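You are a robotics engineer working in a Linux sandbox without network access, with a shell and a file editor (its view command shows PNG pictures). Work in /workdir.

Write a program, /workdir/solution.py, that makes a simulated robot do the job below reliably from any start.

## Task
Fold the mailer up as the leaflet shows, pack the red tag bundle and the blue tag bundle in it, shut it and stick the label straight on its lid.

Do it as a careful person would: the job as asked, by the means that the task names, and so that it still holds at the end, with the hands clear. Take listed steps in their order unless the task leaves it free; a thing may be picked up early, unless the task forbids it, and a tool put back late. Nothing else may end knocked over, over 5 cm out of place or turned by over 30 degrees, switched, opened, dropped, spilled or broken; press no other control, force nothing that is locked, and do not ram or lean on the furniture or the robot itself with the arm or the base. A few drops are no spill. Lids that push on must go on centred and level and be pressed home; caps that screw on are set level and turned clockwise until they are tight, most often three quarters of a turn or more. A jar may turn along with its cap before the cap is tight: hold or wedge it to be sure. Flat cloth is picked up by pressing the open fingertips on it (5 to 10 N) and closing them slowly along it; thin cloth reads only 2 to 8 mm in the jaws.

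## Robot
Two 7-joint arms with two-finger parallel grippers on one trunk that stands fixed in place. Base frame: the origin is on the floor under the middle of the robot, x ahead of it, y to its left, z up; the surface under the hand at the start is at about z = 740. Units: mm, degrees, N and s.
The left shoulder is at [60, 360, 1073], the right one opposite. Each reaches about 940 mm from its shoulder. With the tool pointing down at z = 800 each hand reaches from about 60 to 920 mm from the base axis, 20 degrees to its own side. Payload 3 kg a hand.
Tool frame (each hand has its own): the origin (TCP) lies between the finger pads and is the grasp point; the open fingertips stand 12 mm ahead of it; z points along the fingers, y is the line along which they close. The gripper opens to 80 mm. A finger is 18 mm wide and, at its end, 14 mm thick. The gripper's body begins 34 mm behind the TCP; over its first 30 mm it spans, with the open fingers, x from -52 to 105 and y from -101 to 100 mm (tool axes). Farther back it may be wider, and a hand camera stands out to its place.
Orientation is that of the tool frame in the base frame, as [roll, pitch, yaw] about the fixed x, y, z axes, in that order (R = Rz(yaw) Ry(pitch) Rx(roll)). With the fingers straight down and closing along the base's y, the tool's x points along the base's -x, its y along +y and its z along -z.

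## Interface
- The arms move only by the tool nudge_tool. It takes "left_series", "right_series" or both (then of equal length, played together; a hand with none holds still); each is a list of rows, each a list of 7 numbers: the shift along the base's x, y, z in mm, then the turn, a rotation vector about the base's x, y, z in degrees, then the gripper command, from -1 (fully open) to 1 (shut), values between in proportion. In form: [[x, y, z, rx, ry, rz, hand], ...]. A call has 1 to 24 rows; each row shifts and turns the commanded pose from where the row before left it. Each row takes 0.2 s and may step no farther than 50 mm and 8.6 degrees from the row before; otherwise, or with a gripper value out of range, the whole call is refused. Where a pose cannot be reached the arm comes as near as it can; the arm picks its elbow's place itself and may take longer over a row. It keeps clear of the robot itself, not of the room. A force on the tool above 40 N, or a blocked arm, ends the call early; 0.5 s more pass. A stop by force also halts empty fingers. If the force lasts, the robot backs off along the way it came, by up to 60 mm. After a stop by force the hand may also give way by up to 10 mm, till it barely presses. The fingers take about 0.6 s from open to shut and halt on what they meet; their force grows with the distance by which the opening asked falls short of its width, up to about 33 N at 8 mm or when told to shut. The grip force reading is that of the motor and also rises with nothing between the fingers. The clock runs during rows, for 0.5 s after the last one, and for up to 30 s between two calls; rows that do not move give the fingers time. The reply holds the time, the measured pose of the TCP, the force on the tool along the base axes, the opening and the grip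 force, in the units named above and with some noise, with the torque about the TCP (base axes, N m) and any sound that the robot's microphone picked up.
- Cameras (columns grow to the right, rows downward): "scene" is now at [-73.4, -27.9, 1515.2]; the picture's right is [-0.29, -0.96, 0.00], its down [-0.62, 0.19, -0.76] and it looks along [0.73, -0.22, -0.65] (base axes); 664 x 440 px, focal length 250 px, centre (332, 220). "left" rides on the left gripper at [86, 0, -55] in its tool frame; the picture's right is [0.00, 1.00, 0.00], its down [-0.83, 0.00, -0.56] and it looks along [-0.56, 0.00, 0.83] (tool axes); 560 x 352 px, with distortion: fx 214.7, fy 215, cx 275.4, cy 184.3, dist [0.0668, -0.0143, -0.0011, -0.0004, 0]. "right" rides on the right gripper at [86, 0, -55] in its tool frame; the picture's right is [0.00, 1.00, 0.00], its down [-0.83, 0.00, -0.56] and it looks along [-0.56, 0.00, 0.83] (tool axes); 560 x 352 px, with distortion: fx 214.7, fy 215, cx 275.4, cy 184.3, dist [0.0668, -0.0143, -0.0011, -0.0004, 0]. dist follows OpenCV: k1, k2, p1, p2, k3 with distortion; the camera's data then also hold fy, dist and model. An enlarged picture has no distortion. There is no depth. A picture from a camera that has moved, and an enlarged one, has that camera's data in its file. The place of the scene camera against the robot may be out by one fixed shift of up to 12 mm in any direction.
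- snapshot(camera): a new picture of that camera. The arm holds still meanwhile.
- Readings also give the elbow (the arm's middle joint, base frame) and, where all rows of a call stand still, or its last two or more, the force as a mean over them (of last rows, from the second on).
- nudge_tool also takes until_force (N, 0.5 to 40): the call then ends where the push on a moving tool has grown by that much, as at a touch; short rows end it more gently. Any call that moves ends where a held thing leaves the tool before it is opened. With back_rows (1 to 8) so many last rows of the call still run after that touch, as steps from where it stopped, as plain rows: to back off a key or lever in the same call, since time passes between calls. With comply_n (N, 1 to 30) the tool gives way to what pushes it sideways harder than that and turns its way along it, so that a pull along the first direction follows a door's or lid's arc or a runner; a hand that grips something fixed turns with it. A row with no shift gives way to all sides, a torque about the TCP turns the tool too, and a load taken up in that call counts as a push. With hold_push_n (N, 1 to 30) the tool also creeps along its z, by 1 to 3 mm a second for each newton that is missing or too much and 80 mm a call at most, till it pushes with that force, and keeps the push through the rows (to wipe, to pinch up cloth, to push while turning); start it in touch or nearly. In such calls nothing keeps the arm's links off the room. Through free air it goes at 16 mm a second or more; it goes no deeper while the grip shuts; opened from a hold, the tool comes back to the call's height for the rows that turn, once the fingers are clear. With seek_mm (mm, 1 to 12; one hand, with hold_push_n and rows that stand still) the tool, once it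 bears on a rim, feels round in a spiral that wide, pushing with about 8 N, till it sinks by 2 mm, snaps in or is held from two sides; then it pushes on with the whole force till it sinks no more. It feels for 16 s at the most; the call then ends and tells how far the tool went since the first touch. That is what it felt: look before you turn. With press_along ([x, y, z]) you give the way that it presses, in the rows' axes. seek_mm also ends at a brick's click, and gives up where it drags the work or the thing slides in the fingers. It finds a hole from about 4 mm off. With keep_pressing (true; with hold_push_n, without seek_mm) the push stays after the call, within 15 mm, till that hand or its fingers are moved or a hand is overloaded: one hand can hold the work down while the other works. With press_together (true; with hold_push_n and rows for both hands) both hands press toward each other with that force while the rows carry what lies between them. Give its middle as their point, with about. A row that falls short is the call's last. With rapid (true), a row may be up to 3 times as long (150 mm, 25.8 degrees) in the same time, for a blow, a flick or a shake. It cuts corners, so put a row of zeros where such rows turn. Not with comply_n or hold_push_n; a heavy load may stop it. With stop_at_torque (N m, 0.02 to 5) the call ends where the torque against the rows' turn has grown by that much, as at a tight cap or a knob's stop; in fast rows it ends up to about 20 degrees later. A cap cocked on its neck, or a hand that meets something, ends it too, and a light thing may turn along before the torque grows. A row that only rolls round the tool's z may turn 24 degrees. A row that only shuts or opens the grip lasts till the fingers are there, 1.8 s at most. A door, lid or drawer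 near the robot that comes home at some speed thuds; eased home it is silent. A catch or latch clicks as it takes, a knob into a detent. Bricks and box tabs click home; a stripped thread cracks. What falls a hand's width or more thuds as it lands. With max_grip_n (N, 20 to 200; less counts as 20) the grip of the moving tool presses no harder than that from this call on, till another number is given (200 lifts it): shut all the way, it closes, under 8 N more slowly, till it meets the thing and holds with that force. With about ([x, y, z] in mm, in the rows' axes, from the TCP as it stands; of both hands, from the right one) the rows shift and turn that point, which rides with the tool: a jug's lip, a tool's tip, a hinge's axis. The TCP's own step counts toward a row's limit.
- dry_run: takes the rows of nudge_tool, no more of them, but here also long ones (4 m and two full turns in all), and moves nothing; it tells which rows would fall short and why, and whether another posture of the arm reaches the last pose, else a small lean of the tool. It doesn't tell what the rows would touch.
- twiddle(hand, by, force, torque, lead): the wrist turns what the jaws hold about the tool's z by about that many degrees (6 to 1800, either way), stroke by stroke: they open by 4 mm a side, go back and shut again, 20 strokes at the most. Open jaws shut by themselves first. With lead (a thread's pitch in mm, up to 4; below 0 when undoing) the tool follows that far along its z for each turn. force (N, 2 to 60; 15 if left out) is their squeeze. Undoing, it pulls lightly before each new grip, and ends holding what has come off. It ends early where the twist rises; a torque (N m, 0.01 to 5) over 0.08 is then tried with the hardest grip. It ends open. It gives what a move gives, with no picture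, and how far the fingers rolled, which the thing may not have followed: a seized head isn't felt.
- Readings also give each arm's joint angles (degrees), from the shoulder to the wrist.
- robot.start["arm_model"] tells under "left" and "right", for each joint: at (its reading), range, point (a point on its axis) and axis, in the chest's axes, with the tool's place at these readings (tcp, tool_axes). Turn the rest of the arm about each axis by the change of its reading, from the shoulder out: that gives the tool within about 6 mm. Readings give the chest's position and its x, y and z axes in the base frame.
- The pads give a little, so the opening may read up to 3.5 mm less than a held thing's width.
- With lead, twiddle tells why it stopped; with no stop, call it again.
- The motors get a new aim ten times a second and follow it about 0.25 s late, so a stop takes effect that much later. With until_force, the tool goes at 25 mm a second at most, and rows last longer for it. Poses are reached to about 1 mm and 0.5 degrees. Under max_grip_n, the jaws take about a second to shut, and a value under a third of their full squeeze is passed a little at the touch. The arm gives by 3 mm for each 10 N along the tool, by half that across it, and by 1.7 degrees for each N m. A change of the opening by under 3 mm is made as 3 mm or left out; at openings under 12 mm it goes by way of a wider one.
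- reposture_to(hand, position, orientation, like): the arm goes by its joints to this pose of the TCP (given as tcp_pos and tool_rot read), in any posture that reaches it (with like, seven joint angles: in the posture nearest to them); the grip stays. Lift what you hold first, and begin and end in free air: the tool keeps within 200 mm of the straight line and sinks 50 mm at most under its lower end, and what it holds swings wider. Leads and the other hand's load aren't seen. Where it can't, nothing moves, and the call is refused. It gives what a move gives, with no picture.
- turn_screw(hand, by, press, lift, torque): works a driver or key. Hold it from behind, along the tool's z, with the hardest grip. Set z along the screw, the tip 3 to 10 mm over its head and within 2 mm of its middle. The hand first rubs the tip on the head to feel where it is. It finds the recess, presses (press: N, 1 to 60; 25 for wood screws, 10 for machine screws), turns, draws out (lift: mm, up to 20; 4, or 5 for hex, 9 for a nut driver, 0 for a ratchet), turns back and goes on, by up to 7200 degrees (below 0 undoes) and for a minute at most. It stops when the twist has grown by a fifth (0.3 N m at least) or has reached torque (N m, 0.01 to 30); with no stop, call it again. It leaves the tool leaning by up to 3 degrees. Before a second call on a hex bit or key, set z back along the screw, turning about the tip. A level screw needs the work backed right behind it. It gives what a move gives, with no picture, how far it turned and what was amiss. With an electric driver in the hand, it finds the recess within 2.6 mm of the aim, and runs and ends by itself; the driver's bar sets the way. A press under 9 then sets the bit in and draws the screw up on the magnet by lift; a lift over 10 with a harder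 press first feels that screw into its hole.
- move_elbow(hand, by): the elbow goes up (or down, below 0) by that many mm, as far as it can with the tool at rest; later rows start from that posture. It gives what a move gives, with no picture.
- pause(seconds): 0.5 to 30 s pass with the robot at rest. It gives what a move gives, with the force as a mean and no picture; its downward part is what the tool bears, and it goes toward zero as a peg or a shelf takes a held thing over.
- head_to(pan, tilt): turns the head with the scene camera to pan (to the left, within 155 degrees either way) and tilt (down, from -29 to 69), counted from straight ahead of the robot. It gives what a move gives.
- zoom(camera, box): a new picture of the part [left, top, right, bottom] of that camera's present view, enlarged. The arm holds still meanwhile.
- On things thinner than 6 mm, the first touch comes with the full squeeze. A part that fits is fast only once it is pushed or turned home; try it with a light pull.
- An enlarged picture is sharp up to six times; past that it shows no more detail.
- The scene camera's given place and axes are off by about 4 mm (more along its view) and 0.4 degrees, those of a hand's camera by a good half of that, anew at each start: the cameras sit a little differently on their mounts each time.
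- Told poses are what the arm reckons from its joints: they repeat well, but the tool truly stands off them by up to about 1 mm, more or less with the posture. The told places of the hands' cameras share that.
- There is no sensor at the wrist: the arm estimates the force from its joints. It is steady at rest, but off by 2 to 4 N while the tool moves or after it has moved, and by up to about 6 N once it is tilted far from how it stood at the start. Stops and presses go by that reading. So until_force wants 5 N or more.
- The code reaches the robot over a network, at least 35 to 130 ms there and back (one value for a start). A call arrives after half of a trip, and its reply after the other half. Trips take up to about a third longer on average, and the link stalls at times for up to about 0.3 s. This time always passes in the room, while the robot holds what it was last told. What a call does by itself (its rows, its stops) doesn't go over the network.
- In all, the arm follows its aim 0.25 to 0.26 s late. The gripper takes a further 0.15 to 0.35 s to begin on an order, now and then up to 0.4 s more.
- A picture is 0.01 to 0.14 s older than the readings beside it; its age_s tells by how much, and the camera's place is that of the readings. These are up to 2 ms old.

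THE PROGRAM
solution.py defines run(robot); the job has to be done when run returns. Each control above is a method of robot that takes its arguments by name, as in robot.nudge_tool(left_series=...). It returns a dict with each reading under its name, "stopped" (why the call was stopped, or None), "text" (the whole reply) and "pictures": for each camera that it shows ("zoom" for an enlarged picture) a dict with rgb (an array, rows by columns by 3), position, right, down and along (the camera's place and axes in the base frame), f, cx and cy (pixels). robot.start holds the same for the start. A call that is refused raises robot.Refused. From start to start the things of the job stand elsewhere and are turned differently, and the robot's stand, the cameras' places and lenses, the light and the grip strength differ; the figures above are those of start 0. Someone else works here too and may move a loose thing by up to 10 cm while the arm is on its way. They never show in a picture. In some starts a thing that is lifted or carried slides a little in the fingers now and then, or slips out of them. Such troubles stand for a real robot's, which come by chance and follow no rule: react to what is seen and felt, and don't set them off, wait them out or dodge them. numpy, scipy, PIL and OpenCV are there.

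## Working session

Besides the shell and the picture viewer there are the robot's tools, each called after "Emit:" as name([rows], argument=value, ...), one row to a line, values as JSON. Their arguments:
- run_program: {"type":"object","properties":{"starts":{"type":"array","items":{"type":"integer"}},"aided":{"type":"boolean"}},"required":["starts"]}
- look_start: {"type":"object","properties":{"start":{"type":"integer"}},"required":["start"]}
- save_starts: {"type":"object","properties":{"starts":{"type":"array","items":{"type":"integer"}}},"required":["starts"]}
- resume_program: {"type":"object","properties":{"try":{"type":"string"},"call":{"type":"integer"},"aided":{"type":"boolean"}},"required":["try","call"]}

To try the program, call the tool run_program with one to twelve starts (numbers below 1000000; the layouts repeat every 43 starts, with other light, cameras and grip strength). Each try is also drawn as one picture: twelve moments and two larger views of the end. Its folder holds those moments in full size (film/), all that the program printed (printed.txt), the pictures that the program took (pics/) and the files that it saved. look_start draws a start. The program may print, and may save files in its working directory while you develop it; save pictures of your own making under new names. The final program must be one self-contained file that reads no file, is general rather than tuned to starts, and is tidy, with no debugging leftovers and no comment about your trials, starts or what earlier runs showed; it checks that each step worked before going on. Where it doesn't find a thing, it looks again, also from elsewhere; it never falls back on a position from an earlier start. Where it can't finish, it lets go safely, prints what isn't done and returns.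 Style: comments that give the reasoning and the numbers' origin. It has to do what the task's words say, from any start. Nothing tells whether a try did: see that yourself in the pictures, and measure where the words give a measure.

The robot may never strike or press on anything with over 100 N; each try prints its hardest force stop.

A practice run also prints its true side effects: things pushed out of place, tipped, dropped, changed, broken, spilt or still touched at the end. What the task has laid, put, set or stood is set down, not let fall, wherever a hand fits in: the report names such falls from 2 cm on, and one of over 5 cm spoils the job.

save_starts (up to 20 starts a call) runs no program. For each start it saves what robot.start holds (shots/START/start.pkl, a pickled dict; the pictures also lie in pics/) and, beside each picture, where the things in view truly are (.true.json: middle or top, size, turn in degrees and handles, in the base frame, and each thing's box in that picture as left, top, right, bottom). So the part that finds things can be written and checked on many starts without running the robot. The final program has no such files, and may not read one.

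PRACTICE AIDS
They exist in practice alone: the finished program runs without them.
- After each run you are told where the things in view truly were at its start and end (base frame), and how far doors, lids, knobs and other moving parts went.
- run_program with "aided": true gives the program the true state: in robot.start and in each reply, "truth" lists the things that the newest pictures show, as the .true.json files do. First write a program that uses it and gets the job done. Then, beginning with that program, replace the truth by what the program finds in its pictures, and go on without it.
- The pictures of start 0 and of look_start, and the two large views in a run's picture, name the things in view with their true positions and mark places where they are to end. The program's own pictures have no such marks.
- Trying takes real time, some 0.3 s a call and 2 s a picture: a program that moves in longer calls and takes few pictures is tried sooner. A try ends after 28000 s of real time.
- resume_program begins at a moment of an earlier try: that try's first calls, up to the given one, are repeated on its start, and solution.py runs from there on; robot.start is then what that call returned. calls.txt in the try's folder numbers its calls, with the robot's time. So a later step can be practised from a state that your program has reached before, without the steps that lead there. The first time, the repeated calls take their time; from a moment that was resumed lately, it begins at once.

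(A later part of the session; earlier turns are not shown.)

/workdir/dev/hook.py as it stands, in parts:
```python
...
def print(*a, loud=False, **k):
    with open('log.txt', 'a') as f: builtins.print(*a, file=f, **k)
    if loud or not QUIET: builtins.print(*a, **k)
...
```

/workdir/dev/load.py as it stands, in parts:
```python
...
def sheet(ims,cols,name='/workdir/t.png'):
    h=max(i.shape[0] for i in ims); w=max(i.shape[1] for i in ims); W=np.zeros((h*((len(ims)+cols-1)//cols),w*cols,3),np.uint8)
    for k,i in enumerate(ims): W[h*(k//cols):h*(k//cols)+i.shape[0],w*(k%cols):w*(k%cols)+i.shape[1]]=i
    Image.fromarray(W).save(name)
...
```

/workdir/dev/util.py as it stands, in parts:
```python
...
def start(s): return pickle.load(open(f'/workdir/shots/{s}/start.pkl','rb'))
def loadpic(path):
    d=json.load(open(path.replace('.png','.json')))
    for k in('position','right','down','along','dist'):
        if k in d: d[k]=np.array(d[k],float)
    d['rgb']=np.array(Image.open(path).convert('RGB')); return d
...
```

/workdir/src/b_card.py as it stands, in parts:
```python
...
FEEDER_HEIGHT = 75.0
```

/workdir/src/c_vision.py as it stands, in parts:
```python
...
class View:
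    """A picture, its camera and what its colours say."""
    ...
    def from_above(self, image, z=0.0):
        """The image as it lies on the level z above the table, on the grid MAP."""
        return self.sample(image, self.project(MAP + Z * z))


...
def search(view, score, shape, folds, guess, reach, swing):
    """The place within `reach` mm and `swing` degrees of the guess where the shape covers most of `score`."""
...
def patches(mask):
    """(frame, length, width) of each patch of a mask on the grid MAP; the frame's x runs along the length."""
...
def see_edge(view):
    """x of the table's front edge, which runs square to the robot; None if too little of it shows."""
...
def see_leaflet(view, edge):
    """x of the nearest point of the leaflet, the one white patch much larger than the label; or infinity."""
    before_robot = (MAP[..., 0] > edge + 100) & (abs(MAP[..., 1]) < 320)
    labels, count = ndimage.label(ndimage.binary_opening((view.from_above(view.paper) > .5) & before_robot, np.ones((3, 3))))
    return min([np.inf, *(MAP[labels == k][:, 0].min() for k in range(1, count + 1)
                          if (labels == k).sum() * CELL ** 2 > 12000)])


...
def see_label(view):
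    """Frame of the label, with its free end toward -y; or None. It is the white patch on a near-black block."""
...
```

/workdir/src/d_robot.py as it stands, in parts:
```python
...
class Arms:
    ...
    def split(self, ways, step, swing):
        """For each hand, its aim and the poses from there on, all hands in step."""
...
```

```bash
cd /workdir; sed -n 371,740p src/e_job.py
```

```text
    def follow_blank(self):
        """Find the blank under the raised hands; gives how far it lay from where it was thought to."""
        views, guess = [self.arms.look(hand) for hand in HANDS], self.box
        start, _ = search(views[0], views[0].card - views[0].table.astype(float), MAILER, {}, guess, 120, 40)
        fit = Fit(views, MAILER, start)
        if fit.support > 140 and fit.bare < .04:
            self.box = fit.frame
        else:
            self.seek_blank()
        return self.box.gap(guess)

    def bring_to_edge(self):
        """A flat card cannot be pinched off the table, so slide its front wall out over the edge."""
        # It sweeps a circle of 240 mm radius when it turns, so it is turned where the table is clear.
        clear = Frame(min(max(self.edge + 130, 470), self.leaflet - 255), 40, self.box.yaw)
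        if abs(wrap(self.box.yaw + 90)) > 25:
            self.slide_blank(Frame(*clear(0, -40)[:2], clear.yaw), 40, 180)
            self.slide_blank(Frame(clear.x - 40, clear.y, -90), 60, 30)
        # 35 mm of overhang suits the finger. Nearer than 256 mm the hand would meet the robot's base plate,
        # and farther out than 380 mm the wrist has no room.
        self.slide_blank(Frame(np.clip(self.edge - 35, 256, 380) + 111, 94, -90), 7, 7)

    def hook_front(self):
        """Hook the front wall up from below and pinch it; tells whether the blank was still in place for that."""
        arms, box = self.arms, self.box
        section = Section(box(GRIP_X, DEPTH), box.way(0, 1), box.way(1, 0))
        hook = lambda fold, out=0: section.arc(165 + out, fold, np.interp(fold, (0, 9), (-21, -27)), 56, -28, TIP - 15)
        hold = lambda z, y=88: Pose(box(-48, y, z), downward(box.way(0, -1), box.way(0, 1), 35), 80)
        arms.swing_to('left', hold(200, 140), (-22, 56, 50, 105, -25, 72, 30))
        arms.swing_to('right', hook(-1, 15).raised(170), (15, 40, 40, 133, -105, 40, 52))
        arms.move(left=[hold(45)] * 2, right=[hook(-1, 15).raised(45)] * 2)
        if not self.unmoved(*HANDS):
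            arms.move(**{hand: arms.aim[hand].raised(130) for hand in HANDS})
            return False
        arms.move(left=[hold(26)] * 2, right=[hook(-1, 15)] * 2, step=20)
        arms.sync(*HANDS)
        arms.move(left=[hold(13)] * 2, right=[hook(-1)] * 2, step=6)
        # With the back wall held down, floor and front wall rise as one, till the jaws can close on them.
        arms.go('right', [hook(fold) for fold in steps(-1, 58, 3)])
        arms.go('right', [front_pinch(box, 63, 20, tip=56)] + [front_pinch(box, 63, tip=56)] * 4)
        self.pinches('right', 'front wall')
        arms.wait(3)
        arms.go('right', [front_pinch(box, 63, tip=tip) for tip in steps(56, 30, 5)])
        arms.go('left', [hold(40, 98), hold(200, 140)])
        self.rest('left')
        return True

    def get_hold(self):
        for _ in range(4):
            self.bring_to_edge()
            if self.calibrate() and self.hook_front():
                return
            self.seek_blank()
        raise Trouble("the blank does not stay at the table's edge")

    def front_wall(self):
        """Crease the pinched front wall and take the blank by it to the first station."""
        arms, box = self.arms, self.box
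        # Set the floor down on the table; the last 3 degrees slowly, as a pinched crease is stiff.
        box = Frame(max(box.x, self.edge + 110), box.y, box.yaw)
        arms.go('right', [front_pinch(box, 70, tip=tip) for tip in (30, *steps(30, 3, 5), *steps(3, 0, .75))], step=15)
        arms.go('right', [front_pinch(box, fold) for fold in (*steps(70, 126, 5), *steps(126, 80, 6))])
        self.box, self.folds = self.stations()[0], {'front': 80, 'back': 25, 'lid': 0, 'tuck': 0}
        # A low elbow would swing out to the room's wall on the way; 1305 mm is near the top of its circle.
        arms.call('move_elbow', hand='right', by=max(5, 1305 - arms.reply['right_elbow'][2]))
        arms.go('right', [front_pinch(box.toward(self.box, t), 80, height=1) for t in steps(0, 1, .08)], step=20)
        self.pinches('right', 'front wall')

    def take_lid(self):
        """The first fold has left the back wall and the lid some 25 degrees up: pinch the tuck flap there."""
        arms = self.arms
        arms.swing_to('left', tuck_pinch(self.box, 'left', 24, back=60, lag=-15).raised(120), (10, 40, 0, 110, 60, 90, -60))
        arms.grip('left', 80)
        self.measure('left', back=8)
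        at = lambda *rest, **options: tuck_pinch(self.box, 'left', 24, *rest, lag=-10, **options)
        arms.go('left', [at(80, back=60), at(80)])
        arms.grip('left', 0)
        self.pinches('left', 'tuck flap')

    def crease_front(self):
        """The hand cannot roll far enough with the wall pinched, so one fingertip lays it nearly flat."""
        arms, box = self.arms, self.box

        def push(fold, x=-20):
            u, h = -42 * cos(fold) - HALF_CARD * sin(fold), 42 * sin(fold) + HALF_CARD * (1 - cos(fold))
            return Section(box(x, -DEPTH), box.way(0, 1), box.way(1, 0)).pose(u, h, 0, 30, -15, TIP)

        arms.go('right', [front_pinch(box, 75)] + [front_pinch(box, 75, 30)] * 3 + [push(62, GRIP_X), push(62)])
        arms.go('right', [push(fold) for fold in (*steps(62, 125, 6), *steps(125, 152, 3))])
        for fold in (158, 164, 170):    # from 140 degrees on the ears bear on the side flaps and give slowly
            arms.go('right', [push(fold - 3), push(fold)])
            arms.wait(2)
        arms.go('right', [push(fold) for fold in steps(170, 72, 7)] + [front_pinch(box, 86, 30)])
        arms.grip('right', 0)
        self.pinches('right', 'front wall')
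        self.folds.update({'front': 87, 'right front ear': -30, 'left front ear': -30})

    def back_wall(self):
        """Raise the back wall by the tuck flap, on the way to the second station, and crease it there."""
        arms, start, goal = self.arms, self.box, self.stations()[1]
        arms.go('left', [tuck_pinch(start, 'left', fold, height=-1, lag=np.interp(fold, (24, 36), (-10, 0)))
                         for fold in steps(24, 55, 4)])
        way = [(Frame(*start.toward(goal, t * t).origin[:2], start.toward(goal, t).yaw), 55 + 35 * t)
               for t in steps(0, 1, .07)]
        arms.move(left=[tuck_pinch(box, 'left', fold) for box, fold in way],
                  right=[front_pinch(box, 86, height=1) for box, _ in way], step=20)
        self.pinches('left', 'tuck flap')
        arms.wait(2)
        # Ease the crease's spring off, or it would tip the box backward once the front is free.
        arms.go('left', [tuck_pinch(goal, 'left', 83, height=-1), tuck_pinch(goal, 'left', 76, height=-2, lag=-7)])
        self.box, self.folds['back'] = goal, 76
        arms.go('right', [front_pinch(goal, 86)] + [front_pinch(goal, 86, 40)] * 3 + [front_pinch(goal, 86, 40).backed(45)])
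        arms.go('right', [self.over_flap('right', 150)] * 2)
        self.measure('right', right_front_ear=20, left_front_ear=20)
        arms.settle('right', self.over_flap('right', 24))
        arms.go('right', [self.over_flap('right', 12)] * 2, step=4)
        x = -self.box.to_own(arms.pose('left').place)[0]
        at = lambda fold, opening=0: tuck_pinch(self.box, 'left', fold, opening, x=x,
                                                lag=np.interp(fold, (76, 90, 100, 149), (-7, 0, 0, 14)))
        arms.go('left', [at(fold) for fold in steps(76, 149, 5)])
        arms.wait(4)
        arms.go('left', [at(fold) for fold in steps(149, 90, 5)])
        self.renew_hold('left')
        self.folds['back'] = 90
        arms.go('right', self.over_flap('right', 30))

    def renew_hold(self, hand):
        """Loosen the pinch on the tuck flap, so that the box settles on the table, and take it afresh."""
        self.arms.go(hand, [self.arms.aim[hand].opened(30)] * 3 + [holder(self.box, hand, 30)])
        self.arms.go(hand, [holder(self.box, hand)] * 4 + [holder(self.box, hand, height=-1)])
        self.pinches(hand, 'tuck flap')

    def over_flap(self, hand, height):
        """Over the end of that side's flat flap, looking at the box; at 12 mm the fingertips hold it down."""
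        s = SIDE[hand]
        return Pose(self.box(180 * s, 0, height), downward(self.box.way(s, 0)), 56)

    def inspect_side(self, hand, **loose):
        self.arms.go(hand, [self.over_flap(hand, 150)] * 2)
        return self.measure(hand, **loose)

    def back_ear(self, hand):
        arms, box, s = self.arms, self.box, SIDE[hand]

        def push(fold):
            # The outer finger pushes the ear. The pitch keeps the hand off the lid and its wing, and from
            # -12 degrees on the plug on the hand's back passes in front of the wing.
            by = lambda folds, values: np.interp(fold, folds, values)
            opening = by((0, 20, 60, 90, 130), (80, 62, 72, 72, 28))
            return ear_pose(box, hand, 1, 88, fold, by((0, 90, 130), (42, 43, 42)), by((0, 20, 45), (24, 32, 36)), opening,
                            opening / 2 - by((90, 130), (HALF_CARD, 7)), 8, np.clip(fold, 0, 90),
                            by((0, 20, 45, 60, 90, 130), (34, 37, 27, 20, 19, 22)))

        outside = push(-12).shifted(box.way(60 * s, 0, 45))
        arms.swing_to(hand, outside.raised(120), (-14, 42, 39, 91, 5, 63, -100))
        arms.go(hand, outside)
        arms.settle(hand, push(-12))
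        arms.go(hand, [push(fold) for fold in steps(-12, 128, 6)])
        arms.wait(4)
        arms.go(hand, [push(fold) for fold in steps(128, 70, 10)] + [push(70).shifted(box.way(10 * s, -30, 90))])

    def front_ear(self, hand):
        arms, box = self.arms, self.box
        pinch = lambda fold, opening=0, height=38: ear_pose(box, hand, -1, 90, fold, 35, height, opening)
        arms.go(hand, [pinch(-15, 76, 120), pinch(-15, 76)])     # turned like this, the hand comes down clear of the wing
        arms.grip(hand, 0)
        self.pinches(hand, 'front ear')

        def sweep(fold, height=38):
            # Beyond square, the outer finger's front corner pushes on alone. An ear that stuck out over
            # the side flap would be lifted by it, and would tip the front wall outward.
            corner = ear_pose(box, hand, -1, 90, fold, np.interp(fold, (90, 120), (26, 38)), height, 24, 12 - HALF_CARD, yaw=90)
            return corner.shifted(box.way(0, 9 - HALF_CARD * cos(fold)))

        arms.go(hand, [pinch(fold) for fold in steps(-15, 90, 7)] + [pinch(90, 8), sweep(90), sweep(90)])
        arms.go(hand, [sweep(fold) for fold in steps(90, 152, 6)])
        arms.wait(3)
        arms.go(hand, [sweep(fold) for fold in steps(152, 78, 8)] + [sweep(78, 110)])

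    def ears(self, hand):
        """Turn that side's two ears in; the other hand holds the lid."""
        back, front = hand + ' back ear', hand + ' front ear'
        to_do = [(back, 0, self.back_ear), (front, -28, self.front_ear)]
        self.inspect_side(hand)
        for _ in range(2):
            for _, _, turn_in in to_do:
                turn_in(hand)
            self.folds.update({back: 75, front: 88})
            view = self.inspect_side(hand, **{back: 15, front: 15}).views[0]
            to_do = [(ear, was, turn_in) for ear, was, turn_in in to_do if not self.has_left(view, ear, was)]
            if not to_do:
                return
        raise Trouble(f'the {to_do[0][0]} does not stay turned in')

    def lift_flap(self, hand):
        """Get a finger under that side's flap, while the other hand tips the box, and crease it upward."""
        arms, box, s, other = self.arms, self.box, SIDE[hand], OTHER[hand]
        section = Section(box(WIDTH * s, 0), box.way(-s, 0), box.way(0, -1))
        # Rolled by 35 degrees, the lower finger reaches 24 mm in under an edge that is 30 mm up.
        hook = lambda x: section.pose(WIDTH - x, 30, -35, 76, -38, TIP - 24)
        held = arms.aim[other]
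        tipped = lambda deg: held.raised(.5).turned(box(-211 * s, 0), box.way(0, -s), deg)

        def lift(fold):
            opening = np.interp(fold, (25, 50), (76, 24))
            return section.arc(120, fold, -35, opening, -opening / 2, TIP - 24, pitch=np.interp(fold, (30, 70), (0, 10)))

        arms.swing_to(hand, hook(234).raised(170), (5, 40, 10, 110, -10, 50, -10))
        # 6 degrees would do, but a box that turns in the pinch by 4 takes its flap 20 mm away and 30 mm down.
        arms.move(**{hand: hook(234), other: tipped(10)})
        arms.go(hand, [hook(190)] * 2, step=10)
        arms.move(**{hand: [hook(190).shifted(box.way(1.5 * k * s, 0, 2.5 * k)) for k in range(1, 8)] + [lift(24)],
                     other: [tipped(deg) for deg in steps(10, 0, 1.5)] + [held]})
        arms.go(hand, [lift(fold) for fold in steps(24, 82, 4)])
        arms.wait(3)
        arms.go(hand, [lift(fold) for fold in steps(82, 42, 8)] + [lift(38).opened(50), lift(38).opened(50).backed(40)])

    def raise_side(self, hand):
        arms, outer, other = self.arms, hand + ' outer', OTHER[hand]
        for _ in range(3):
            self.lift_flap(hand)
            self.pinches(other, 'tuck flap')
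            self.folds[outer] = 42
            arms.go(hand, [self.over_flap(hand, 170).shifted(self.box.way(30 * SIDE[hand], 0))] * 2)
            view = self.measure(hand, **{outer: 15}).views[0]
            if np.linalg.norm(arms.pose(other).place - holder(self.box, other).place) > 6:     # it slid in the pinch
                self.renew_hold(other)
                self.measure(hand)
            if self.has_left(view, outer, 0):
                return
        raise Trouble(f'the {hand} side flap does not come up')

    def roll_side(self, hand):
        """Stand the flap up and roll its inner wall over the ears."""
        arms, box, s = self.arms, self.box, SIDE[hand]
        section = Section(box(WIDTH * s, -8), box.way(-s, 0), box.way(0, -1))
        back = 25 + FINGER      # the inner finger's back does the pushing

        def push(fold, out=0):
            # The jaws open only on the way up, which keeps the low side of the hand in from the feeder.
            u = -104 * cos(fold) - HALF_CARD * sin(fold) - np.interp(fold, (35, 75), (14, 0)) - out
            opening = np.interp(fold, (42, 70), (14, 50))
            return section.pose(u, HALF_CARD + 104 * sin(fold), -30, opening, opening / 2 + FINGER, TIP, pitch=8)

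        def over(fold):
            radius = np.interp(fold, (0, 90), (47, 58))
            return section.pose(radius * sin(fold) - HALF_CARD * cos(fold), RIM + radius * cos(fold) + HALF_CARD * sin(fold),
                                np.interp(fold, (0, 80), (-30, 0)), 50, back, TIP, pitch=np.interp(fold, (40, 90), (8, 4)))

        # The outer finger's face stands at u while the inner one sweeps the inner wall down.
        astride = lambda u, z, opening: section.pose(u, z, 0, opening, -opening / 2, TIP, pitch=4)
        arms.go(hand, push(38, 16).raised(70))
        arms.settle(hand, push(38, 16))
        arms.go(hand, [push(fold) for fold in steps(34, 90, 5)] + [over(fold) for fold in steps(0, 90, 7)])
        arms.go(hand, [astride(-5, 42, 50), astride(-3, 42, 50), astride(-3, 24, 50)], step=4)
        arms.go(hand, [astride(-2, 20, 38)] * 2 + [astride(-2, 18, 26)] * 3)
        if arms.opening(hand) > 30:
            raise Trouble(f'the {hand} inner wall does not go down')

    def lock_side(self, hand):
        """Press the inner wall's two tabs into the floor, with the jaws still astride the wall."""
        arms, box = self.arms, self.box
        # Here z is the height of the palm, which meets the wall's top at 61 mm and presses with 20 N at 48.
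        home = lambda z, opening: wall_grip(box, hand, opening, z - PALM)
        # The slots leave the tabs 1.4 mm of play, and under a load the tabs do not slide. So the jaws shut to
        # centre the wall, set the tabs over the slots with an opening near 10 mm, and only then does the palm press.
        # The jaws meet an opening to within a millimetre, hence the several tries.
        arms.heard = ''
        for opening in (10.2, 0, 10.8, 9.8, 11.4) * 2:
            arms.go(hand, [home(63, 0)] * 4 + [home(63, 15)] * 3 + [home(63, opening)] * 5)
            with contextlib.suppress(Trouble):      # tabs that stand on the floor stop the press
                arms.go(hand, [home(z, opening) for z in (60, 57, 55, 53, 51, 50, 50)]
                        + [home(z, 14) for z in (50, 50, 50, 49.5, 49, 48, 48)], until_force=35)
            arms.go(hand, [home(z, 14) for z in (58, 63)])
            if arms.heard.count('click') >= 2:
                break
        else:
            raise Trouble(f"the {hand} wall's tabs do not click into the floor")
        arms.go(hand, [home(66, 24)] * 3 + [wall_grip(box, hand, 24)])
        self.folds.update({f'{hand} {name}': 90 for name in ('outer', 'top', 'inner', 'front ear', 'back ear')})

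    def leave_tuck(self, hand):
        held = self.arms.aim[hand].opened(40)
        self.arms.go(hand, [held] * 3 + [held.backed(50), held.backed(50).shifted(self.box.way(150 * SIDE[hand], 0, 20))])

    def put_back(self, **loose):
        """Find the open box from above and, if it has been moved, put it where both arms can work on it."""
        for hand in HANDS:
            self.rest(hand)
        for _ in range(3):
            self.look_down('right', **loose)
            if self.box.gap(self.stations()[2]) < 30 or self.folds['lid'] > 10:     # a lowered lid bars the grip
                self.arms.go('right', self.over_flap('right', 290))
                return
            self.carry_box(self.stations()[2])
        raise Trouble('the box does not stay in its place')

    def take_tuck(self, hand):
        arms = self.arms
        for _ in range(3):
            # The flap is pinched where it stands, or the box would slide; pressed down, it can be drawn upright.
            lean = self.folds['back'] + self.folds['lid'] - 91.5
            at = holder(self.box, hand, 60, 1).shifted(self.box.way(0, -(LID + 40) * sin(np.clip(lean, -5, 8))))
            arms.swing_to(hand, at.backed(50).shifted(self.box.way(60 * SIDE[hand], 0, 10)), AT_TUCK)
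            arms.go(hand, [at.backed(50)] * 2)
            if self.box.gap(self.stations()[2]) < 30 and self.unmoved(hand):
                with contextlib.suppress(Trouble):
                    arms.go(hand, [at] + [at.opened(0)] * 5 + [at.opened(0).raised(-2)] * 2 + [holder(self.box, hand, height=-1)])
                    return self.pinches(hand, 'tuck flap')
            self.leave_tuck(hand)
            self.put_back()
        raise Trouble(f'the {hand} hand does not get hold of the tuck flap')

    def change_sides(self):
        """Take the box by its finished wall to the third station, where the hands swap their roles."""
        arms, start = self.arms, self.box
        arms.go('right', [wall_grip(start, 'right')] * 4)
        self.leave_tuck('left')
        self.box = self.stations()[2]
        arms.go('right', [wall_grip(start.toward(self.box, t), 'right') for t in steps(0, 1, .1)])
        arms.go('right', [wall_grip(self.box, 'right', 30)] * 3 + [wall_grip(self.box, 'right', 30, 90)])
        self.inspect_side('right')
        self.take_tuck('right')

    def wing(self, hand, start=-15, lid=0):
        """Turn that side's wing in from the fold `start`, with the hand pointing at it from the side."""
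        arms, box, s = self.arms, self.box, SIDE[hand]

        def push(fold, opening, radius=47):
            # The front finger's tip rolls on the wing's outer face: with its back up to 90 degrees, then its pad.
            across, radius = (opening / 2 + FINGER, radius) if fold <= 90 else (opening / 2, radius - FINGER)
            x = 77 + radius * cos(fold) + HALF_CARD * sin(fold) + 9 * sin(25)
            y = 52.5 - radius * sin(fold) + HALF_CARD * cos(fold)
            upright = Pose(box(s * x, y + across, 120), tool_axes(box.way(-s * cos(25), 0, -sin(25)), Z), opening)
            return upright.backed(TIP).turned(box(0, DEPTH, RIM), box.way(1, 0), lid)

        before = lambda fold: push(fold, np.interp(fold, (0, 70), (20, 48)), np.interp(fold, (-15, 0, 90), (45, 43, 47)))
        beyond = lambda fold: push(fold, np.interp(fold, (90, 125, 156), (48, 34, 16)))
        outside = before(start).shifted(box.way(45 * s, 0))
        arms.swing_to(hand, outside.raised(30), (5, 45, -10, 100, 80, 70, -20))
        arms.go(hand, outside)
        arms.settle(hand, before(start))
        arms.go(hand, [*map(before, steps(start, 90, 8)), *map(beyond, steps(90, 156, 8))])
        arms.wait(2)
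        arms.go(hand, [*map(beyond, steps(156, 91, 10))]
                + [beyond(91).shifted(box.way(x * s, 0, z)) for x, z in ((60, 0), (90, 190))])
        self.folds[hand + ' wing'] = 90

    def wings(self):
        self.arms.go('left', wall_grip(self.box, 'left', 24, 90))
        self.inspect_side('left')
        self.wing('left')
        self.leave_tuck('right')
        self.take_tuck('left')
        self.inspect_side('right')
        self.wing('right')
        self.leave_tuck('left')

    def set_wings(self):
        """A wing that sticks out would land on the side wall and keep the lid from shutting."""
        for _ in range(4):
            self.put_back(right_wing=15, left_wing=15, lid=10)
            hand = min(HANDS, key=lambda hand: self.folds[hand + ' wing'])
            if self.folds[hand + ' wing'] > 82 or self.folds['lid'] > 35:       # by then the wings are inside
                return
            self.wing(hand, self.folds[hand + ' wing'] - 20, self.folds['lid'])
        raise Trouble("the lid's wings do not stay turned in")
```

```bash
cd /workdir; cat dev/hook.py dev/b.sh dev/load.py dev/ed.py
```

```text
# ---- development hook
from PIL import Image
import pickle, sys
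np.set_printoptions(precision=1, suppress=True, linewidth=160)
VERBOSE = 1
import builtins
QUIET = True
def print(*a, loud=False, **k):
    with open('log.txt', 'a') as f: builtins.print(*a, file=f, **k)
    if loud or not QUIET: builtins.print(*a, **k)
def _short(n): return ''.join(w[0] for w in n.split()[1:]).upper()
def _abbr(n): return ''.join(w[0] for w in n.split()).upper()
class Spy:
    def __init__(s, r): s.r = r; s.T = {}; s.fresh = {}; s.start = r.start; s.Refused = r.Refused; s.n = 0; s.pic = None; s.npic = 0; s.elb = (0, 0)
    def __getattr__(s, name):
        def f(**k):
            try: r = getattr(s.r, name)(**k); s.n += 1
            except s.Refused as e: print('   refused', s.n, str(e)[:260]); raise
            if 'right_elbow' in r: s.elb = min(s.elb, (round(r['right_elbow'][1]), s.n))
            if name in ('snapshot', 'zoom'):
                s.fresh = {x['name']: x for x in r.get('truth', [])}; s.T.update(s.fresh); s.npic += 1
            odd = [l for l in r['text'].split('\n') if any(w in l for w in ('stopped in', 'heard', 'out of reach', 'short'))]
            if odd and VERBOSE:
                odd = ' / '.join(odd).replace('the force on the tool ', 'F ').replace('the commanded pose is now the measured one', '').replace('stopped in ', '')
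                print('   !%d' % s.n, odd[:330], *([np.round(r['right_elbow'])] if 'blocked' in odd else []), loud=not any(w in odd for w in ('click, click', 'left the tool', 'as much as was asked')))
            return r
        return f
def _err(f, t): return '%.1f,%.1f,%.1f' % (*(f.axes.T @ (np.array([*t['centre'][:2], TABLE]) - f.origin))[:2], wrap(t['yaw'] - f.yaw, 180))
def _folds(spy): return ' '.join('%s=%.0f' % (_short(n), x['now']) for n, x in sorted(spy.fresh.items()) if abs(x.get('now', 0)) > 2.5 and n.startswith('mailer'))
def instrument(job, spy):
    def wrapm(n):
        f = getattr(job, n)
        def w(*a, **k):
            r = f(*a, **k); t = spy.T.get('mailer'); tag = '%d %s%s' % (spy.n, n, ' ' + a[0][0] if a and isinstance(a[0], str) else '')
            if n == 'survey':
                print(tag, 'edge %.0f leaf %.0f' % (job.edge, job.leaflet), *[k[0] + ':' + _err(fr, spy.T[k]) for k, fr in (('mailer', job.box), ('label', job.label), ('red tag bundle', job.bundles['red']), ('blue tag bundle', job.bundles['blue'])) if k in spy.T])
            elif n == 'measure':
                print(' ', tag, 'err', t and _err(job.box, t), 'n%d b%.2f' % (r.support, r.bare), ' '.join('%s~%.0f' % (_abbr(k), job.folds[k.replace('_', ' ')]) for k in [x.replace('_', ' ') for x in k]), '|', _folds(spy))
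            elif n == 'find_label': print(' ', tag, _err(job.label, spy.T['label']))
            elif n == 'sight_label': print(' ', tag, r.frame, 'n%d' % r.support, np.round(job.arms.reply['right_joint angles']), np.round(job.arms.reply['right_elbow'])); Image.fromarray(draw_fit(r)).save('p_sight.png')
            elif n == 'unmoved': print(' ', tag, r)
            elif n == 'follow_blank': print(' ', tag, job.box, 'd%.0f' % r, t and _err(job.box, t))
            elif n == 'calibrate': print(tag, t and _err(job.box, t), *job.arms.mounts.values())
            elif n == 'take_bundle': t = spy.T.get(a[0] + ' tag bundle'); print(' ', tag, t and _err(job.bundles[a[0]], t), 'w%.1f' % job.arms.opening('left'))
            else: print(tag, *(['q', np.round(job.arms.reply['right_joint angles'])] if n in ('crease_tuck', 'take_label') else [job.folds['lid']] if n == 'shut' else [(job.arms.pose(OTHER[a[0]]).place - holder(job.box, OTHER[a[0]]).place) @ job.box.axes] if n in ('ears', 'raise_side') else []), *(['elbow', spy.elb] if spy.elb[0] < -430 else [])); spy.elb = (0, 0)
            pickle.dump({k: v for k, v in job.__dict__.items() if k in ('edge', 'leaflet', 'folds')} | dict(model=job.arms.model, box=(job.box.x, job.box.y, job.box.yaw), label=(job.label.x, job.label.y, job.label.yaw), bundles={c: (b.x, b.y, b.yaw) for c, b in job.bundles.items()}, mounts={k: v.tolist() for k, v in job.arms.mounts.items()}, aim={h: (p.place.tolist(), p.axes.tolist(), p.opening) for h, p in job.arms.aim.items()}), open('state_%03d_%s.pkl' % (spy.n, n), 'wb'))
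            return r
        w.step = n; setattr(job, n, w)
    for n in 'survey take_bundle park_bundles follow_blank calibrate measure hook_front get_hold front_wall take_lid crease_front back_wall renew_hold lift_flap ears raise_side roll_side lock_side change_sides wing wings bring_to_edge crease_tuck pack fill anchor put_back set_wings unmoved carry_box take_tuck shut find_label take_label sight_label bring_label stick_label smooth_label'.split(): wrapm(n)
    go = job.arms.go
    def g(hand, way, **k):
        if k.get('until_force') == 35: wallpeek(job, hand, 'TAB %s %.1f' % (hand[0], way[0].opening))
        go(hand, way, **k)
    job.arms.go = g
def draw_fit(r):
    v = r.views[0]; im = v.data['rgb'].copy()
    for u in v.project(LABEL.place(LABEL.border, r.frame, r.folds)): cv2.circle(im, tuple(np.round(u).astype(int).tolist()), 0, (255, 0, 255), -1)
    return im
def restore(job, st):
    job.edge, job.leaflet, job.folds = st['edge'], st['leaflet'], st['folds']
    job.arms.model = st.get('model') or job.arms.model
    job.box, job.label = Frame(*st['box']), Frame(*st['label']); job.bundles = {c: Frame(*b) for c, b in st['bundles'].items()}
    job.arms.mounts = {k: np.array(v) for k, v in st['mounts'].items()}
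    job.arms.aim = {h: Pose(p, np.array(a), o) for h, (p, a, o) in st['aim'].items()}
def run(robot):
    spy = Spy(robot); job = Job(spy); instrument(job, spy)
    try: MAIN(job)
    except Trouble as e:
        import traceback
        print('TROUBLE', spy.n, e, [(f.name, f.lineno) for f in traceback.extract_tb(e.__traceback__) if f.name not in ('w', 'run', 'MAIN', 'go', 'move')], loud=True)
        for h in HANDS: print(h, job.box and job.box.to_own(job.arms.pose(h).place), job.arms.force(h), job.arms.opening(h), np.round(job.arms.reply[h + '_joint angles']), loud=True)
        for c in ('scene', 'left', 'right'): Image.fromarray(spy.snapshot(camera=c)['pictures'][c]['rgb']).save('p_end_%s.png' % c); print(_folds(spy))
def MAIN(job):
    for _, f, *a in job.plan(): f(*a)
    summary(job)
def summary(job):
    spy = job.arms.robot; Image.fromarray(job.arms.look('right').data['rgb']).save('p_final.png'); T = spy.T; lid = T['mailer lid']; b = Frame(*lid['centre'][:2], job.box.yaw)
    print('END lid', lid['now'], 'label', _err(b, T['label']), T['label']['foot_top_z'], loud=True)
def peek(job, name=None, cams=('right',), r=200, hs='lr'):
    a = job.arms; spy = a.robot; o = []
    for h in HANDS:
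        if h[0] in hs: o.append('%s %s e%s F%s w%.1f' % (h[0], job.box.to_own(a.pose(h).place), (a.pose(h).place - a.aim[h].place) @ job.box.axes, a.force(h) @ job.box.axes, a.opening(h)))
    F = {}
    for c in cams:
        if c == 'scene':
            if job.whole_view is None: job.whole_view = a.look('scene')
            v = a.zoom(job.whole_view, job.box(0, 0, 60), r)
        else: v = a.look(c)
        F.update(spy.fresh)
        if name: Image.fromarray(v.data['rgb']).save('p_%s_%s.png' % (name, c[0]))
    spy.fresh = F; t = F.get('mailer')
    print('  >', name, *o, '\n      ', _folds(spy), t and '@%s t%.0f' % (_err(job.box, t), t['tilt']))
def trace(job, cams=('right',), hs='r', only=None):
    f = job.arms.move; n = [0]
    def w(*a, **k):
        try: f(*a, **k)
        finally:
            n[0] += 1
            if only is None or n[0] in only: peek(job, 't%02d' % n[0], cams, hs=hs)
    job.arms.move = w
def go_on(job, first, last=None):
    plan = job.plan(); names = [(' '.join([getattr(f, 'step', f.__name__), *[x for x in a if isinstance(x, str)]])) for _, f, *a in plan]
    for _, f, *a in plan[names.index(first):last and names.index(last) + 1]: f(*a)
def trace_all(job, cams=('left', 'right'), hs='lr'):
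    n = [0]
    for name in ('move', 'swing_to'):
        def w(*a, f=getattr(job.arms, name), name=name, **k):
            try: f(*a, **k)
            finally:
                n[0] += 1; peek(job, 't%02d%s' % (n[0], name[0]), cams, hs=hs)
        setattr(job.arms, name, w)
def wallpeek(job, hand, tag):
    a = job.arms; spy = a.robot; a.look(hand); T = spy.fresh; g = lambda n: T['mailer %s %s' % (hand, n)]['now']
    try: o, t, i = g('outer wall'), g('wall top'), g('inner wall'); x = 88.3 + 57 * cos(o) + 6.7 * cos(o + t) + 57 * cos(o + t + i); s = 'O%.1f T%.1f I%.1f tab%.1f' % (o, t, i, x) + ''.join(' %s%.1f' % (n[7], T[n]['now']) for n in ('mailer back wall', 'mailer front wall', 'mailer lid') if n in T)
    except KeyError: s = '?'
    p = job.box.to_own(a.pose(hand).place); print(' ', tag, 'z%.1f e%.1f' % (p[2], (a.pose(hand).place - a.aim[hand].place)[2]), 'F', a.force(hand) @ job.box.axes, 'w%.1f' % a.opening(hand), s)
def upto_home(job, hand):
    class Stop(Exception): pass
    f = job.arms.move; n = [0]
    def w(*a, **k):
        f(*a, **k); n[0] += 1
        if n[0] == 5: raise Stop
    job.arms.move = w
    try: job.roll_side(hand)
    except Stop: job.arms.move = f
    s = SIDE[hand]; section = Section(job.box(WIDTH * s, -8), job.box.way(-s, 0), job.box.way(0, -1))
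    return lambda z, roll, opening: section.pose(-HALF_CARD, z, roll, opening, -4.75, -34)
def lab(job, tag, save=True):
    a=job.arms; v=a.look('right'); t=a.robot.fresh.get('label'); p=a.pose('right')
    print('  L',tag,job.box.to_own(p.place),'F',a.force('right')@job.box.axes,'w%.1f'%a.opening('right'),*(t and (job.box.to_own(np.array(t['centre'])),round(t['yaw']-job.box.yaw,1),t.get('tilt'),t['foot_top_z']) or ()))
    if save: Image.fromarray(v.data['rgb']).save('p_%s.png'%tag)
def trace_label(job, first=0):
    f = job.arms.move; n = [0]
    def w(*a, **k):
        f(*a, **k); n[0] += 1
        if n[0] >= first: lab(job, 't%02d' % n[0])
    job.arms.move = w
def displace(job, x, y, yaw, tell=False):
    arms, start, goal = job.arms, job.box, Frame(x, y, yaw); keep = arms.aim['right']
    g = lambda box, opening=0, height=44: wall_grip(box, 'right', opening, height, -36)
    Arms.move(arms, right=[g(start, 30, 230), g(start, 30, 90), g(start, 30)] + [g(start)] * 4)
    Arms.move(arms, right=[g(start.toward(goal, t)) for t in steps(0, 1, .1)])
    Arms.move(arms, right=[g(goal, 30)] * 3 + [g(goal, 30, 230), keep])
    if tell: job.box = goal
def folds_line(job, tag, keys=('RLW', 'LLW', 'L', 'TF')):
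    a = job.arms; spy = a.robot
    if job.whole_view is None: job.whole_view = a.look('scene')
    F = {}
    for c in ('right', 'left'): a.look(c); F.update(spy.fresh)
    a.zoom(job.whole_view, job.box(0, 0, 60), 200); F.update(spy.fresh); spy.fresh = F; t = F.get('mailer')
    print('  >', tag, job.box.to_own(a.pose('left').place), *[x for x in _folds(spy).split() if x.split('=')[0] in keys], t and '@' + _err(job.box, t))
def trace_folds(job):
    f = job.arms.move; n = [0]
    def w(*a, **k):
        try: f(*a, **k)
        finally: n[0] += 1; folds_line(job, n[0])
    job.arms.move = w
def trace_rows(job, n=3):
    arms = job.arms; f = arms.call
    def w(control, **k):
        if control != 'nudge_tool': return f(control, **k)
        keys = [x for x in k if x.endswith('_series')]
        for i in range(0, len(k[keys[0]]), n):
            r = f(control, **{**k, **{x: k[x][i:i + n] for x in keys}})
            print(' R', arms.robot.n, i, *['%s %s F%s' % (h[0], job.box.to_own(arms.pose(h).place).round(), (arms.force(h) @ job.box.axes).round()) for h in HANDS])
            if r['stopped']: break
        return r
    arms.call = w
def trace_elbow(job, hand='right'):
    f = job.arms.call
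    def w(control, **k):
        r = f(control, **k)
        h = hand if hand != 'any' else k.get('hand') or ('left' if 'left_series' in k else 'right')
        if control != 'pause': print('  E', h[0], job.arms.robot.n, control[:5], np.round(r[h + '_elbow']), np.round(r[h + '_joint angles']), np.round(r[h + '_tcp_pos']))
        return r
    job.arms.call = w
def tip_test(job, hand='right', degs=(0, 1, 2, 4, 6.5)):
    arms, box, s, other = job.arms, job.box, SIDE[hand], OTHER[hand]; held = arms.aim[other]; spy = arms.robot
    for deg in degs:
        arms.go(other, [held.raised(.5).turned(box(-211 * s, 0), box.way(0, -s), deg)] * 2); r = arms.reply; arms.look(hand); T = spy.fresh
        print(deg, 'g%.1f w%.1f' % (r[other + '_gripper_force'], r[other + '_gripper_width']), 'F', arms.force(other) @ box.axes, 'T', (np.array(r[other + '_torque']) @ box.axes * 100).round(), box.to_own(np.array(T['mailer']['centre'])), box.to_own(np.array(T['mailer %s inner wall' % hand]['centre'])))
def trace_wall(job, hand, first=4):
    f = job.arms.move; n = [0]
    def w(*a, **k):
        try: f(*a, **k)
        finally:
            n[0] += 1
            if n[0] >= first: wallpeek(job, hand, n[0])
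    job.arms.move = w
#!/bin/bash
# b.sh                      : src + hook
# b.sh RUN CALL "code"      : resume with the state saved at that call
cd /workdir; cat src/[a-y]_*.py dev/hook.py > solution.py
if [ -n "$1" ]; then python3 - "$@" <<'P'
import sys,glob,pickle
f=sorted(glob.glob(f'/workdir/runs/{sys.argv[1]}*/state_{int(sys.argv[2]):03d}_*.pkl'))[-1]; st=pickle.load(open(f,'rb'))
import numpy as np
def plain(x):
    if isinstance(x,dict): return {k:plain(v) for k,v in x.items()}
    if isinstance(x,(list,tuple)): return [plain(v) for v in x]
    return 1e9 if x==np.inf else float(x)
open('/workdir/solution.py','a').write('QUIET=False\ndef MAIN(job):\n    restore(job,%r)\n    job.arms.robot.n=%s\n'%(plain(st),sys.argv[2])+''.join('    '+l+'\n' for l in sys.argv[3].split('\n')))
P
fi
python3 -m py_compile solution.py
import sys,time; sys.path.insert(0,'/workdir/dev')
from util import *
import glob
for _f in sorted(glob.glob('/workdir/src/[a-y]_*.py')): exec(compile(open(_f).read(),_f,'exec'))
np.set_printoptions(precision=2,suppress=True,linewidth=170)
def draw(view,shape,frame,folds={},col=(255,0,255),im=None,k=1):
    im=cv2.resize(view.data['rgb'],None,fx=k,fy=k,interpolation=cv2.INTER_CUBIC) if im is None else im
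    for u in view.project(shape.place(shape.border,frame,folds)):
        if abs(u).max()<3000: cv2.circle(im,tuple(np.round((u+.5)*k-.5).astype(int).tolist()),0,col,-1)
    return im
def sheet(ims,cols,name='/workdir/t.png'):
    h=max(i.shape[0] for i in ims); w=max(i.shape[1] for i in ims); W=np.zeros((h*((len(ims)+cols-1)//cols),w*cols,3),np.uint8)
    for k,i in enumerate(ims): W[h*(k//cols):h*(k//cols)+i.shape[0],w*(k%cols):w*(k%cols)+i.shape[1]]=i
    Image.fromarray(W).save(name)
def pic(run,n,cam=None):
    import glob,json
    from PIL import Image
    f=sorted(glob.glob(f'/workdir/runs/{run}*/pics/{n:03d}_{cam or "*"}.png'))[0]; d=json.load(open(f[:-3]+'json')); d['rgb']=np.array(Image.open(f).convert('RGB'))
    for k in('position','right','down','along'): d[k]=np.array(d[k],float)
    return d
def state(run,call):
    import pickle
    return pickle.load(open(sorted(glob.glob(f'/workdir/runs/{run}*/state_{call:03d}_*'))[-1],'rb'))
def view_of(run,n,s):
    import os
    f=sorted(glob.glob(f'/workdir/runs/{run}*/pics/{n:03d}_*.png'))[0]; cam=os.path.basename(f)[4:-4]
    return View(pic(run,n),np.array(s['mounts'].get(cam,np.zeros(6))))
def edit(f,*pairs):
    f='/workdir/'+f; s=open(f).read()
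    for a,b in pairs:
        assert s.count(a)==1,(s.count(a),a); s=s.replace(a,b)
    open(f,'w').write(s)
def between(f,a,b,new):
    f='/workdir/'+f; s=open(f).read(); i=s.index(a); j=s.index(b,i) if b else len(s); open(f,'w').write(s[:i]+new+s[j:])
```

```bash
cd /workdir; ls shots | tr '\n' ' '; echo; ls shots/0 shots/0/pics; ls runs/175_start78 runs/175_start78/pics | head -40; ls runs/*/pics/*zoom.png | wc -l; cat dev/util.py | head -40
```

```text
0 1 10 11 12 13 14 15 16 17 18 19 2 20 21 22 23 24 25 26 27 28 29 3 30 31 32 33 34 35 36 37 38 39 4 40 41 42 43 44 5 6 7 8 9 
shots/0:
pics
start.pkl

shots/0/pics:
000_left.json
000_left.png
000_left.true.json
000_right.json
000_right.png
000_right.true.json
000_scene.json
000_scene.png
000_scene.true.json
runs/175_start78:
calls.txt
film
film.png
log.txt
p_end_left.png
p_end_right.png
p_end_scene.png
pics
printed.txt
solution.py
state_013_survey.pkl
state_019_take_bundle.pkl
state_029_take_bundle.pkl
state_033_park_bundles.pkl
state_036_follow_blank.pkl
state_043_follow_blank.pkl
state_046_follow_blank.pkl
state_053_follow_blank.pkl
state_056_follow_blank.pkl
state_063_follow_blank.pkl
state_066_follow_blank.pkl
state_073_follow_blank.pkl
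state_076_follow_blank.pkl
state_083_bring_to_edge.pkl
state_083_follow_blank.pkl
state_094_calibrate.pkl
state_099_unmoved.pkl
state_107_get_hold.pkl
state_107_hook_front.pkl

runs/175_start78/pics:
000_left.json
000_left.png
000_right.json
000_right.png
000_scene.json
000_scene.png
004_scene.json
004_scene.png
43
import json,pickle,numpy as np,cv2
from PIL import Image
def truth(s):
    T={}
    for c in ['scene','right','left']:
        d=json.load(open(f'/workdir/shots/{s}/pics/000_{c}.true.json'))
        for k,v in d.items():
            if isinstance(v,list):
                for x in v: T[x['name']]=x
    return T
def start(s): return pickle.load(open(f'/workdir/shots/{s}/start.pkl','rb'))
def loadpic(path):
    d=json.load(open(path.replace('.png','.json')))
    for k in('position','right','down','along','dist'):
        if k in d: d[k]=np.array(d[k],float)
    d['rgb']=np.array(Image.open(path).convert('RGB')); return d
def project(p,X):
    d=np.asarray(X,float)-p['position']
    z=d@p['along']; zz=np.where(z>1,z,np.nan); x=d@p['right']/zz; y=d@p['down']/zz
    if p.get('dist') is not None:
        k1,k2,p1,p2,k3=p['dist']; r2=x*x+y*y; r2=np.where(r2<3.2,r2,np.nan); g=1+k1*r2+k2*r2*r2+k3*r2**3
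        x,y=x*g+2*p1*x*y+p2*(r2+2*x*x),y*g+p1*(r2+2*y*y)+2*p2*x*y
    return np.stack([p['cx']+p['f']*x,p['cy']+p.get('fy',p['f'])*y],-1)
def plane(p,o,u,v,w,h):
    J,I=np.meshgrid(np.arange(w),np.arange(h))
    X=np.array(o,float)+J[...,None]*np.array(u,float)+I[...,None]*np.array(v,float)
    uv=np.nan_to_num(project(p,X),nan=-10).astype(np.float32)
    return cv2.remap(p['rgb'],uv[...,0],uv[...,1],cv2.INTER_LINEAR)
```

```bash
cd /workdir; ls runs/*/pics/*zoom.png | awk -F/ '{print $2"/"$4}' | tr '\n' ' '; cat > dev/t_lab.py <<'E'
exec(open('/workdir/dev/load.py').read())
import pickle,os,re
L=pickle.load(open('/workdir/dev/labels.pkl','rb'))
for f in sorted(glob.glob('/workdir/runs/*/pics/005_zoom.png')):
    run=f.split('/')[3]; s=int(re.search(r'start(\d+)',run).group(1))
    v=View(loadpic(f)); e=see_edge(v); l=see_label(v, e) if 'edge' in see_label.__code__.co_varnames[:2] else see_label(v)
    t=L[s%43]
    print(run,'edge %.0f'%e,'leaf %.0f'%see_leaflet(v,e), l, np.round(t))
E
python3 dev/t_lab.py
```

```text
151_start18/005_zoom.png 151_start33/005_zoom.png 151_start33/027_zoom.png 151_start41/005_zoom.png 151_start41/093_zoom.png 151_start41/347_zoom.png 151_start8/005_zoom.png 153_start14/006_zoom.png 153_start14/065_zoom.png 153_start14/073_zoom.png 153_start14/086_zoom.png 153_start14/093_zoom.png 153_start17/006_zoom.png 153_start22/005_zoom.png 153_start22/041_zoom.png 153_start3/006_zoom.png 156_start20/005_zoom.png 156_start23/005_zoom.png 156_start33/005_zoom.png 156_start35/005_zoom.png 156_start35/039_zoom.png 156_start35/055_zoom.png 156_start35/368_zoom.png 156_start37/005_zoom.png 156_start42/006_zoom.png 162_start12/005_zoom.png 162_start16/005_zoom.png 162_start27/005_zoom.png 162_start40/005_zoom.png 162_start40/299_zoom.png 162_start42/005_zoom.png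 162_start42/026_zoom.png 162_start49/005_zoom.png 165_start27/107_zoom.png 165_start27/126_zoom.png 173_start49/401_zoom.png 173_start49/409_zoom.png 175_start56/005_zoom.png 175_start63/005_zoom.png 175_start66/006_zoom.png 175_start72/005_zoom.png 175_start78/005_zoom.png 175_start80/005_zoom.png 151_start18 edge 396 leaf 786 (543.3, -418.9) turned -72.9 [ 539 -425  -73]
151_start33 edge 392 leaf 834 (648.6, -337.7) turned -120.2 [ 650 -345 -120]
151_start41 edge 341 leaf 813 (593.1, -368.1) turned -110.5 [ 595 -363 -110]
151_start8 edge 294 leaf 786 (497.4, -344.2) turned -102.1 [ 498 -342 -102]
153_start22 edge 294 leaf 762 (599.9, -425.7) turned -106.5 [ 590 -419 -106]
156_start20 edge 397 leaf 822 (646.7, -432.1) turned -63.7 [ 637 -421  -64]
156_start23 edge 467 leaf 897 (604.2, -434.5) turned -70.3 [ 595 -436  -70]
156_start33 edge 392 leaf 834 (648.6, -337.7) turned -120.2 [ 650 -345 -120]
156_start35 edge 443 leaf 906 (623.7, -491.1) turned -61.6 [ 618 -477  -61]
156_start37 edge 444 leaf 894 (597.8, -358.9) turned -58.7 [ 598 -354  -58]
162_start12 edge 508 leaf 924 (750.4, -444.6) turned -90.9 [ 730 -439  -91]
162_start16 edge 344 leaf 780 (584.1, -460.4) turned -55.1 [ 579 -456  -55]
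162_start27 edge 292 leaf 675 (437.8, -502.5) turned -62.5 [ 439 -499  -62]
162_start40 edge 303 leaf 708 (614.3, -388.0) turned -109.6 [ 606 -386 -109]
162_start42 edge 357 leaf 813 (436.2, -411.5) turned -106.3 [ 420 -399 -106]
162_start49 edge 291 leaf 762 (404.6, -513.1) turned -72.9 [ 405 -515  -73]
175_start56 edge 490 leaf 933 (749.6, -435.4) turned -120.1 [ 753 -452 -121]
175_start63 edge 401 leaf 822 (642.4, -418.9) turned -63.9 [ 637 -421  -64]
175_start72 edge 448 leaf 912 (732.5, -358.3) turned -51.6 [ 725 -357  -51]
175_start78 edge 450 leaf 909 None [ 618 -477  -61]
175_start80 edge 436 leaf 885 (594.0, -345.4) turned -58.0 [ 598 -354  -58]
```

```bash
cd /workdir; head -20 runs/175_start78/calls.txt | cut -c1-120; head -5 runs/175_start78/log.txt; cat > dev/t_lab2.py <<'E'
exec(open('/workdir/dev/load.py').read())
v=View(loadpic('/workdir/runs/175_start78/pics/005_zoom.png'))
value, table, paper = (v.from_above(image, FEEDER_HEIGHT) for image in (v.value, v.table, v.paper))
for f,l,w in patches(paper>.5): print(f,l,w)
rgb=np.dstack([v.from_above(v.rgb[...,k],FEEDER_HEIGHT) for k in range(3)]).astype(np.uint8)
m=rgb.copy(); m[paper>.5]=(255,0,255)
sheet([cv2.resize(x[::-1,::-1],None,fx=1.6,fy=1.6) for x in (rgb,m)],2)
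E
python3 dev/t_lab2.py
```

```text
1 1.6 s reposture_to
2 3.3 s reposture_to
3 4.6 s head_to
4 4.7 s snapshot
5 4.8 s zoom
6 8.0 s reposture_to
7 11.2 s nudge_tool
8 11.2 s snapshot
9 13.8 s reposture_to
10 14.8 s reposture_to
11 17.9 s nudge_tool
12 17.9 s snapshot
13 20.4 s reposture_to
14 24.1 s nudge_tool
15 24.1 s snapshot
16 25.4 s nudge_tool
17 25.5 s snapshot
18 28.2 s nudge_tool
19 31.2 s nudge_tool
20 34.6 s nudge_tool
13 survey edge 439 leaf 909 m:-9.5,4.7,0.7 l:841.7,241.3,16.2 r:-0.8,14.6,0.2 b:2.6,7.5,0.1
  19 take_bundle b -7.8,-0.2,0.1 w37.6
  29 take_bundle r -3.2,0.4,0.3 w37.4
33 park_bundles
  36 follow_blank (685.3, -132.1) turned 5.9 d11 -1.4,-0.7,0.1
(624.0, -51.0) turned 90.0 1401.0 951.0
(264.0, 384.8) turned 8.5 265.26593017578125 214.83016967773438
(624.9, -481.6) turned 29.7 93.79341888427734 75.18820190429688
(919.5, 628.5) turned 0.0 300.0 144.0
```

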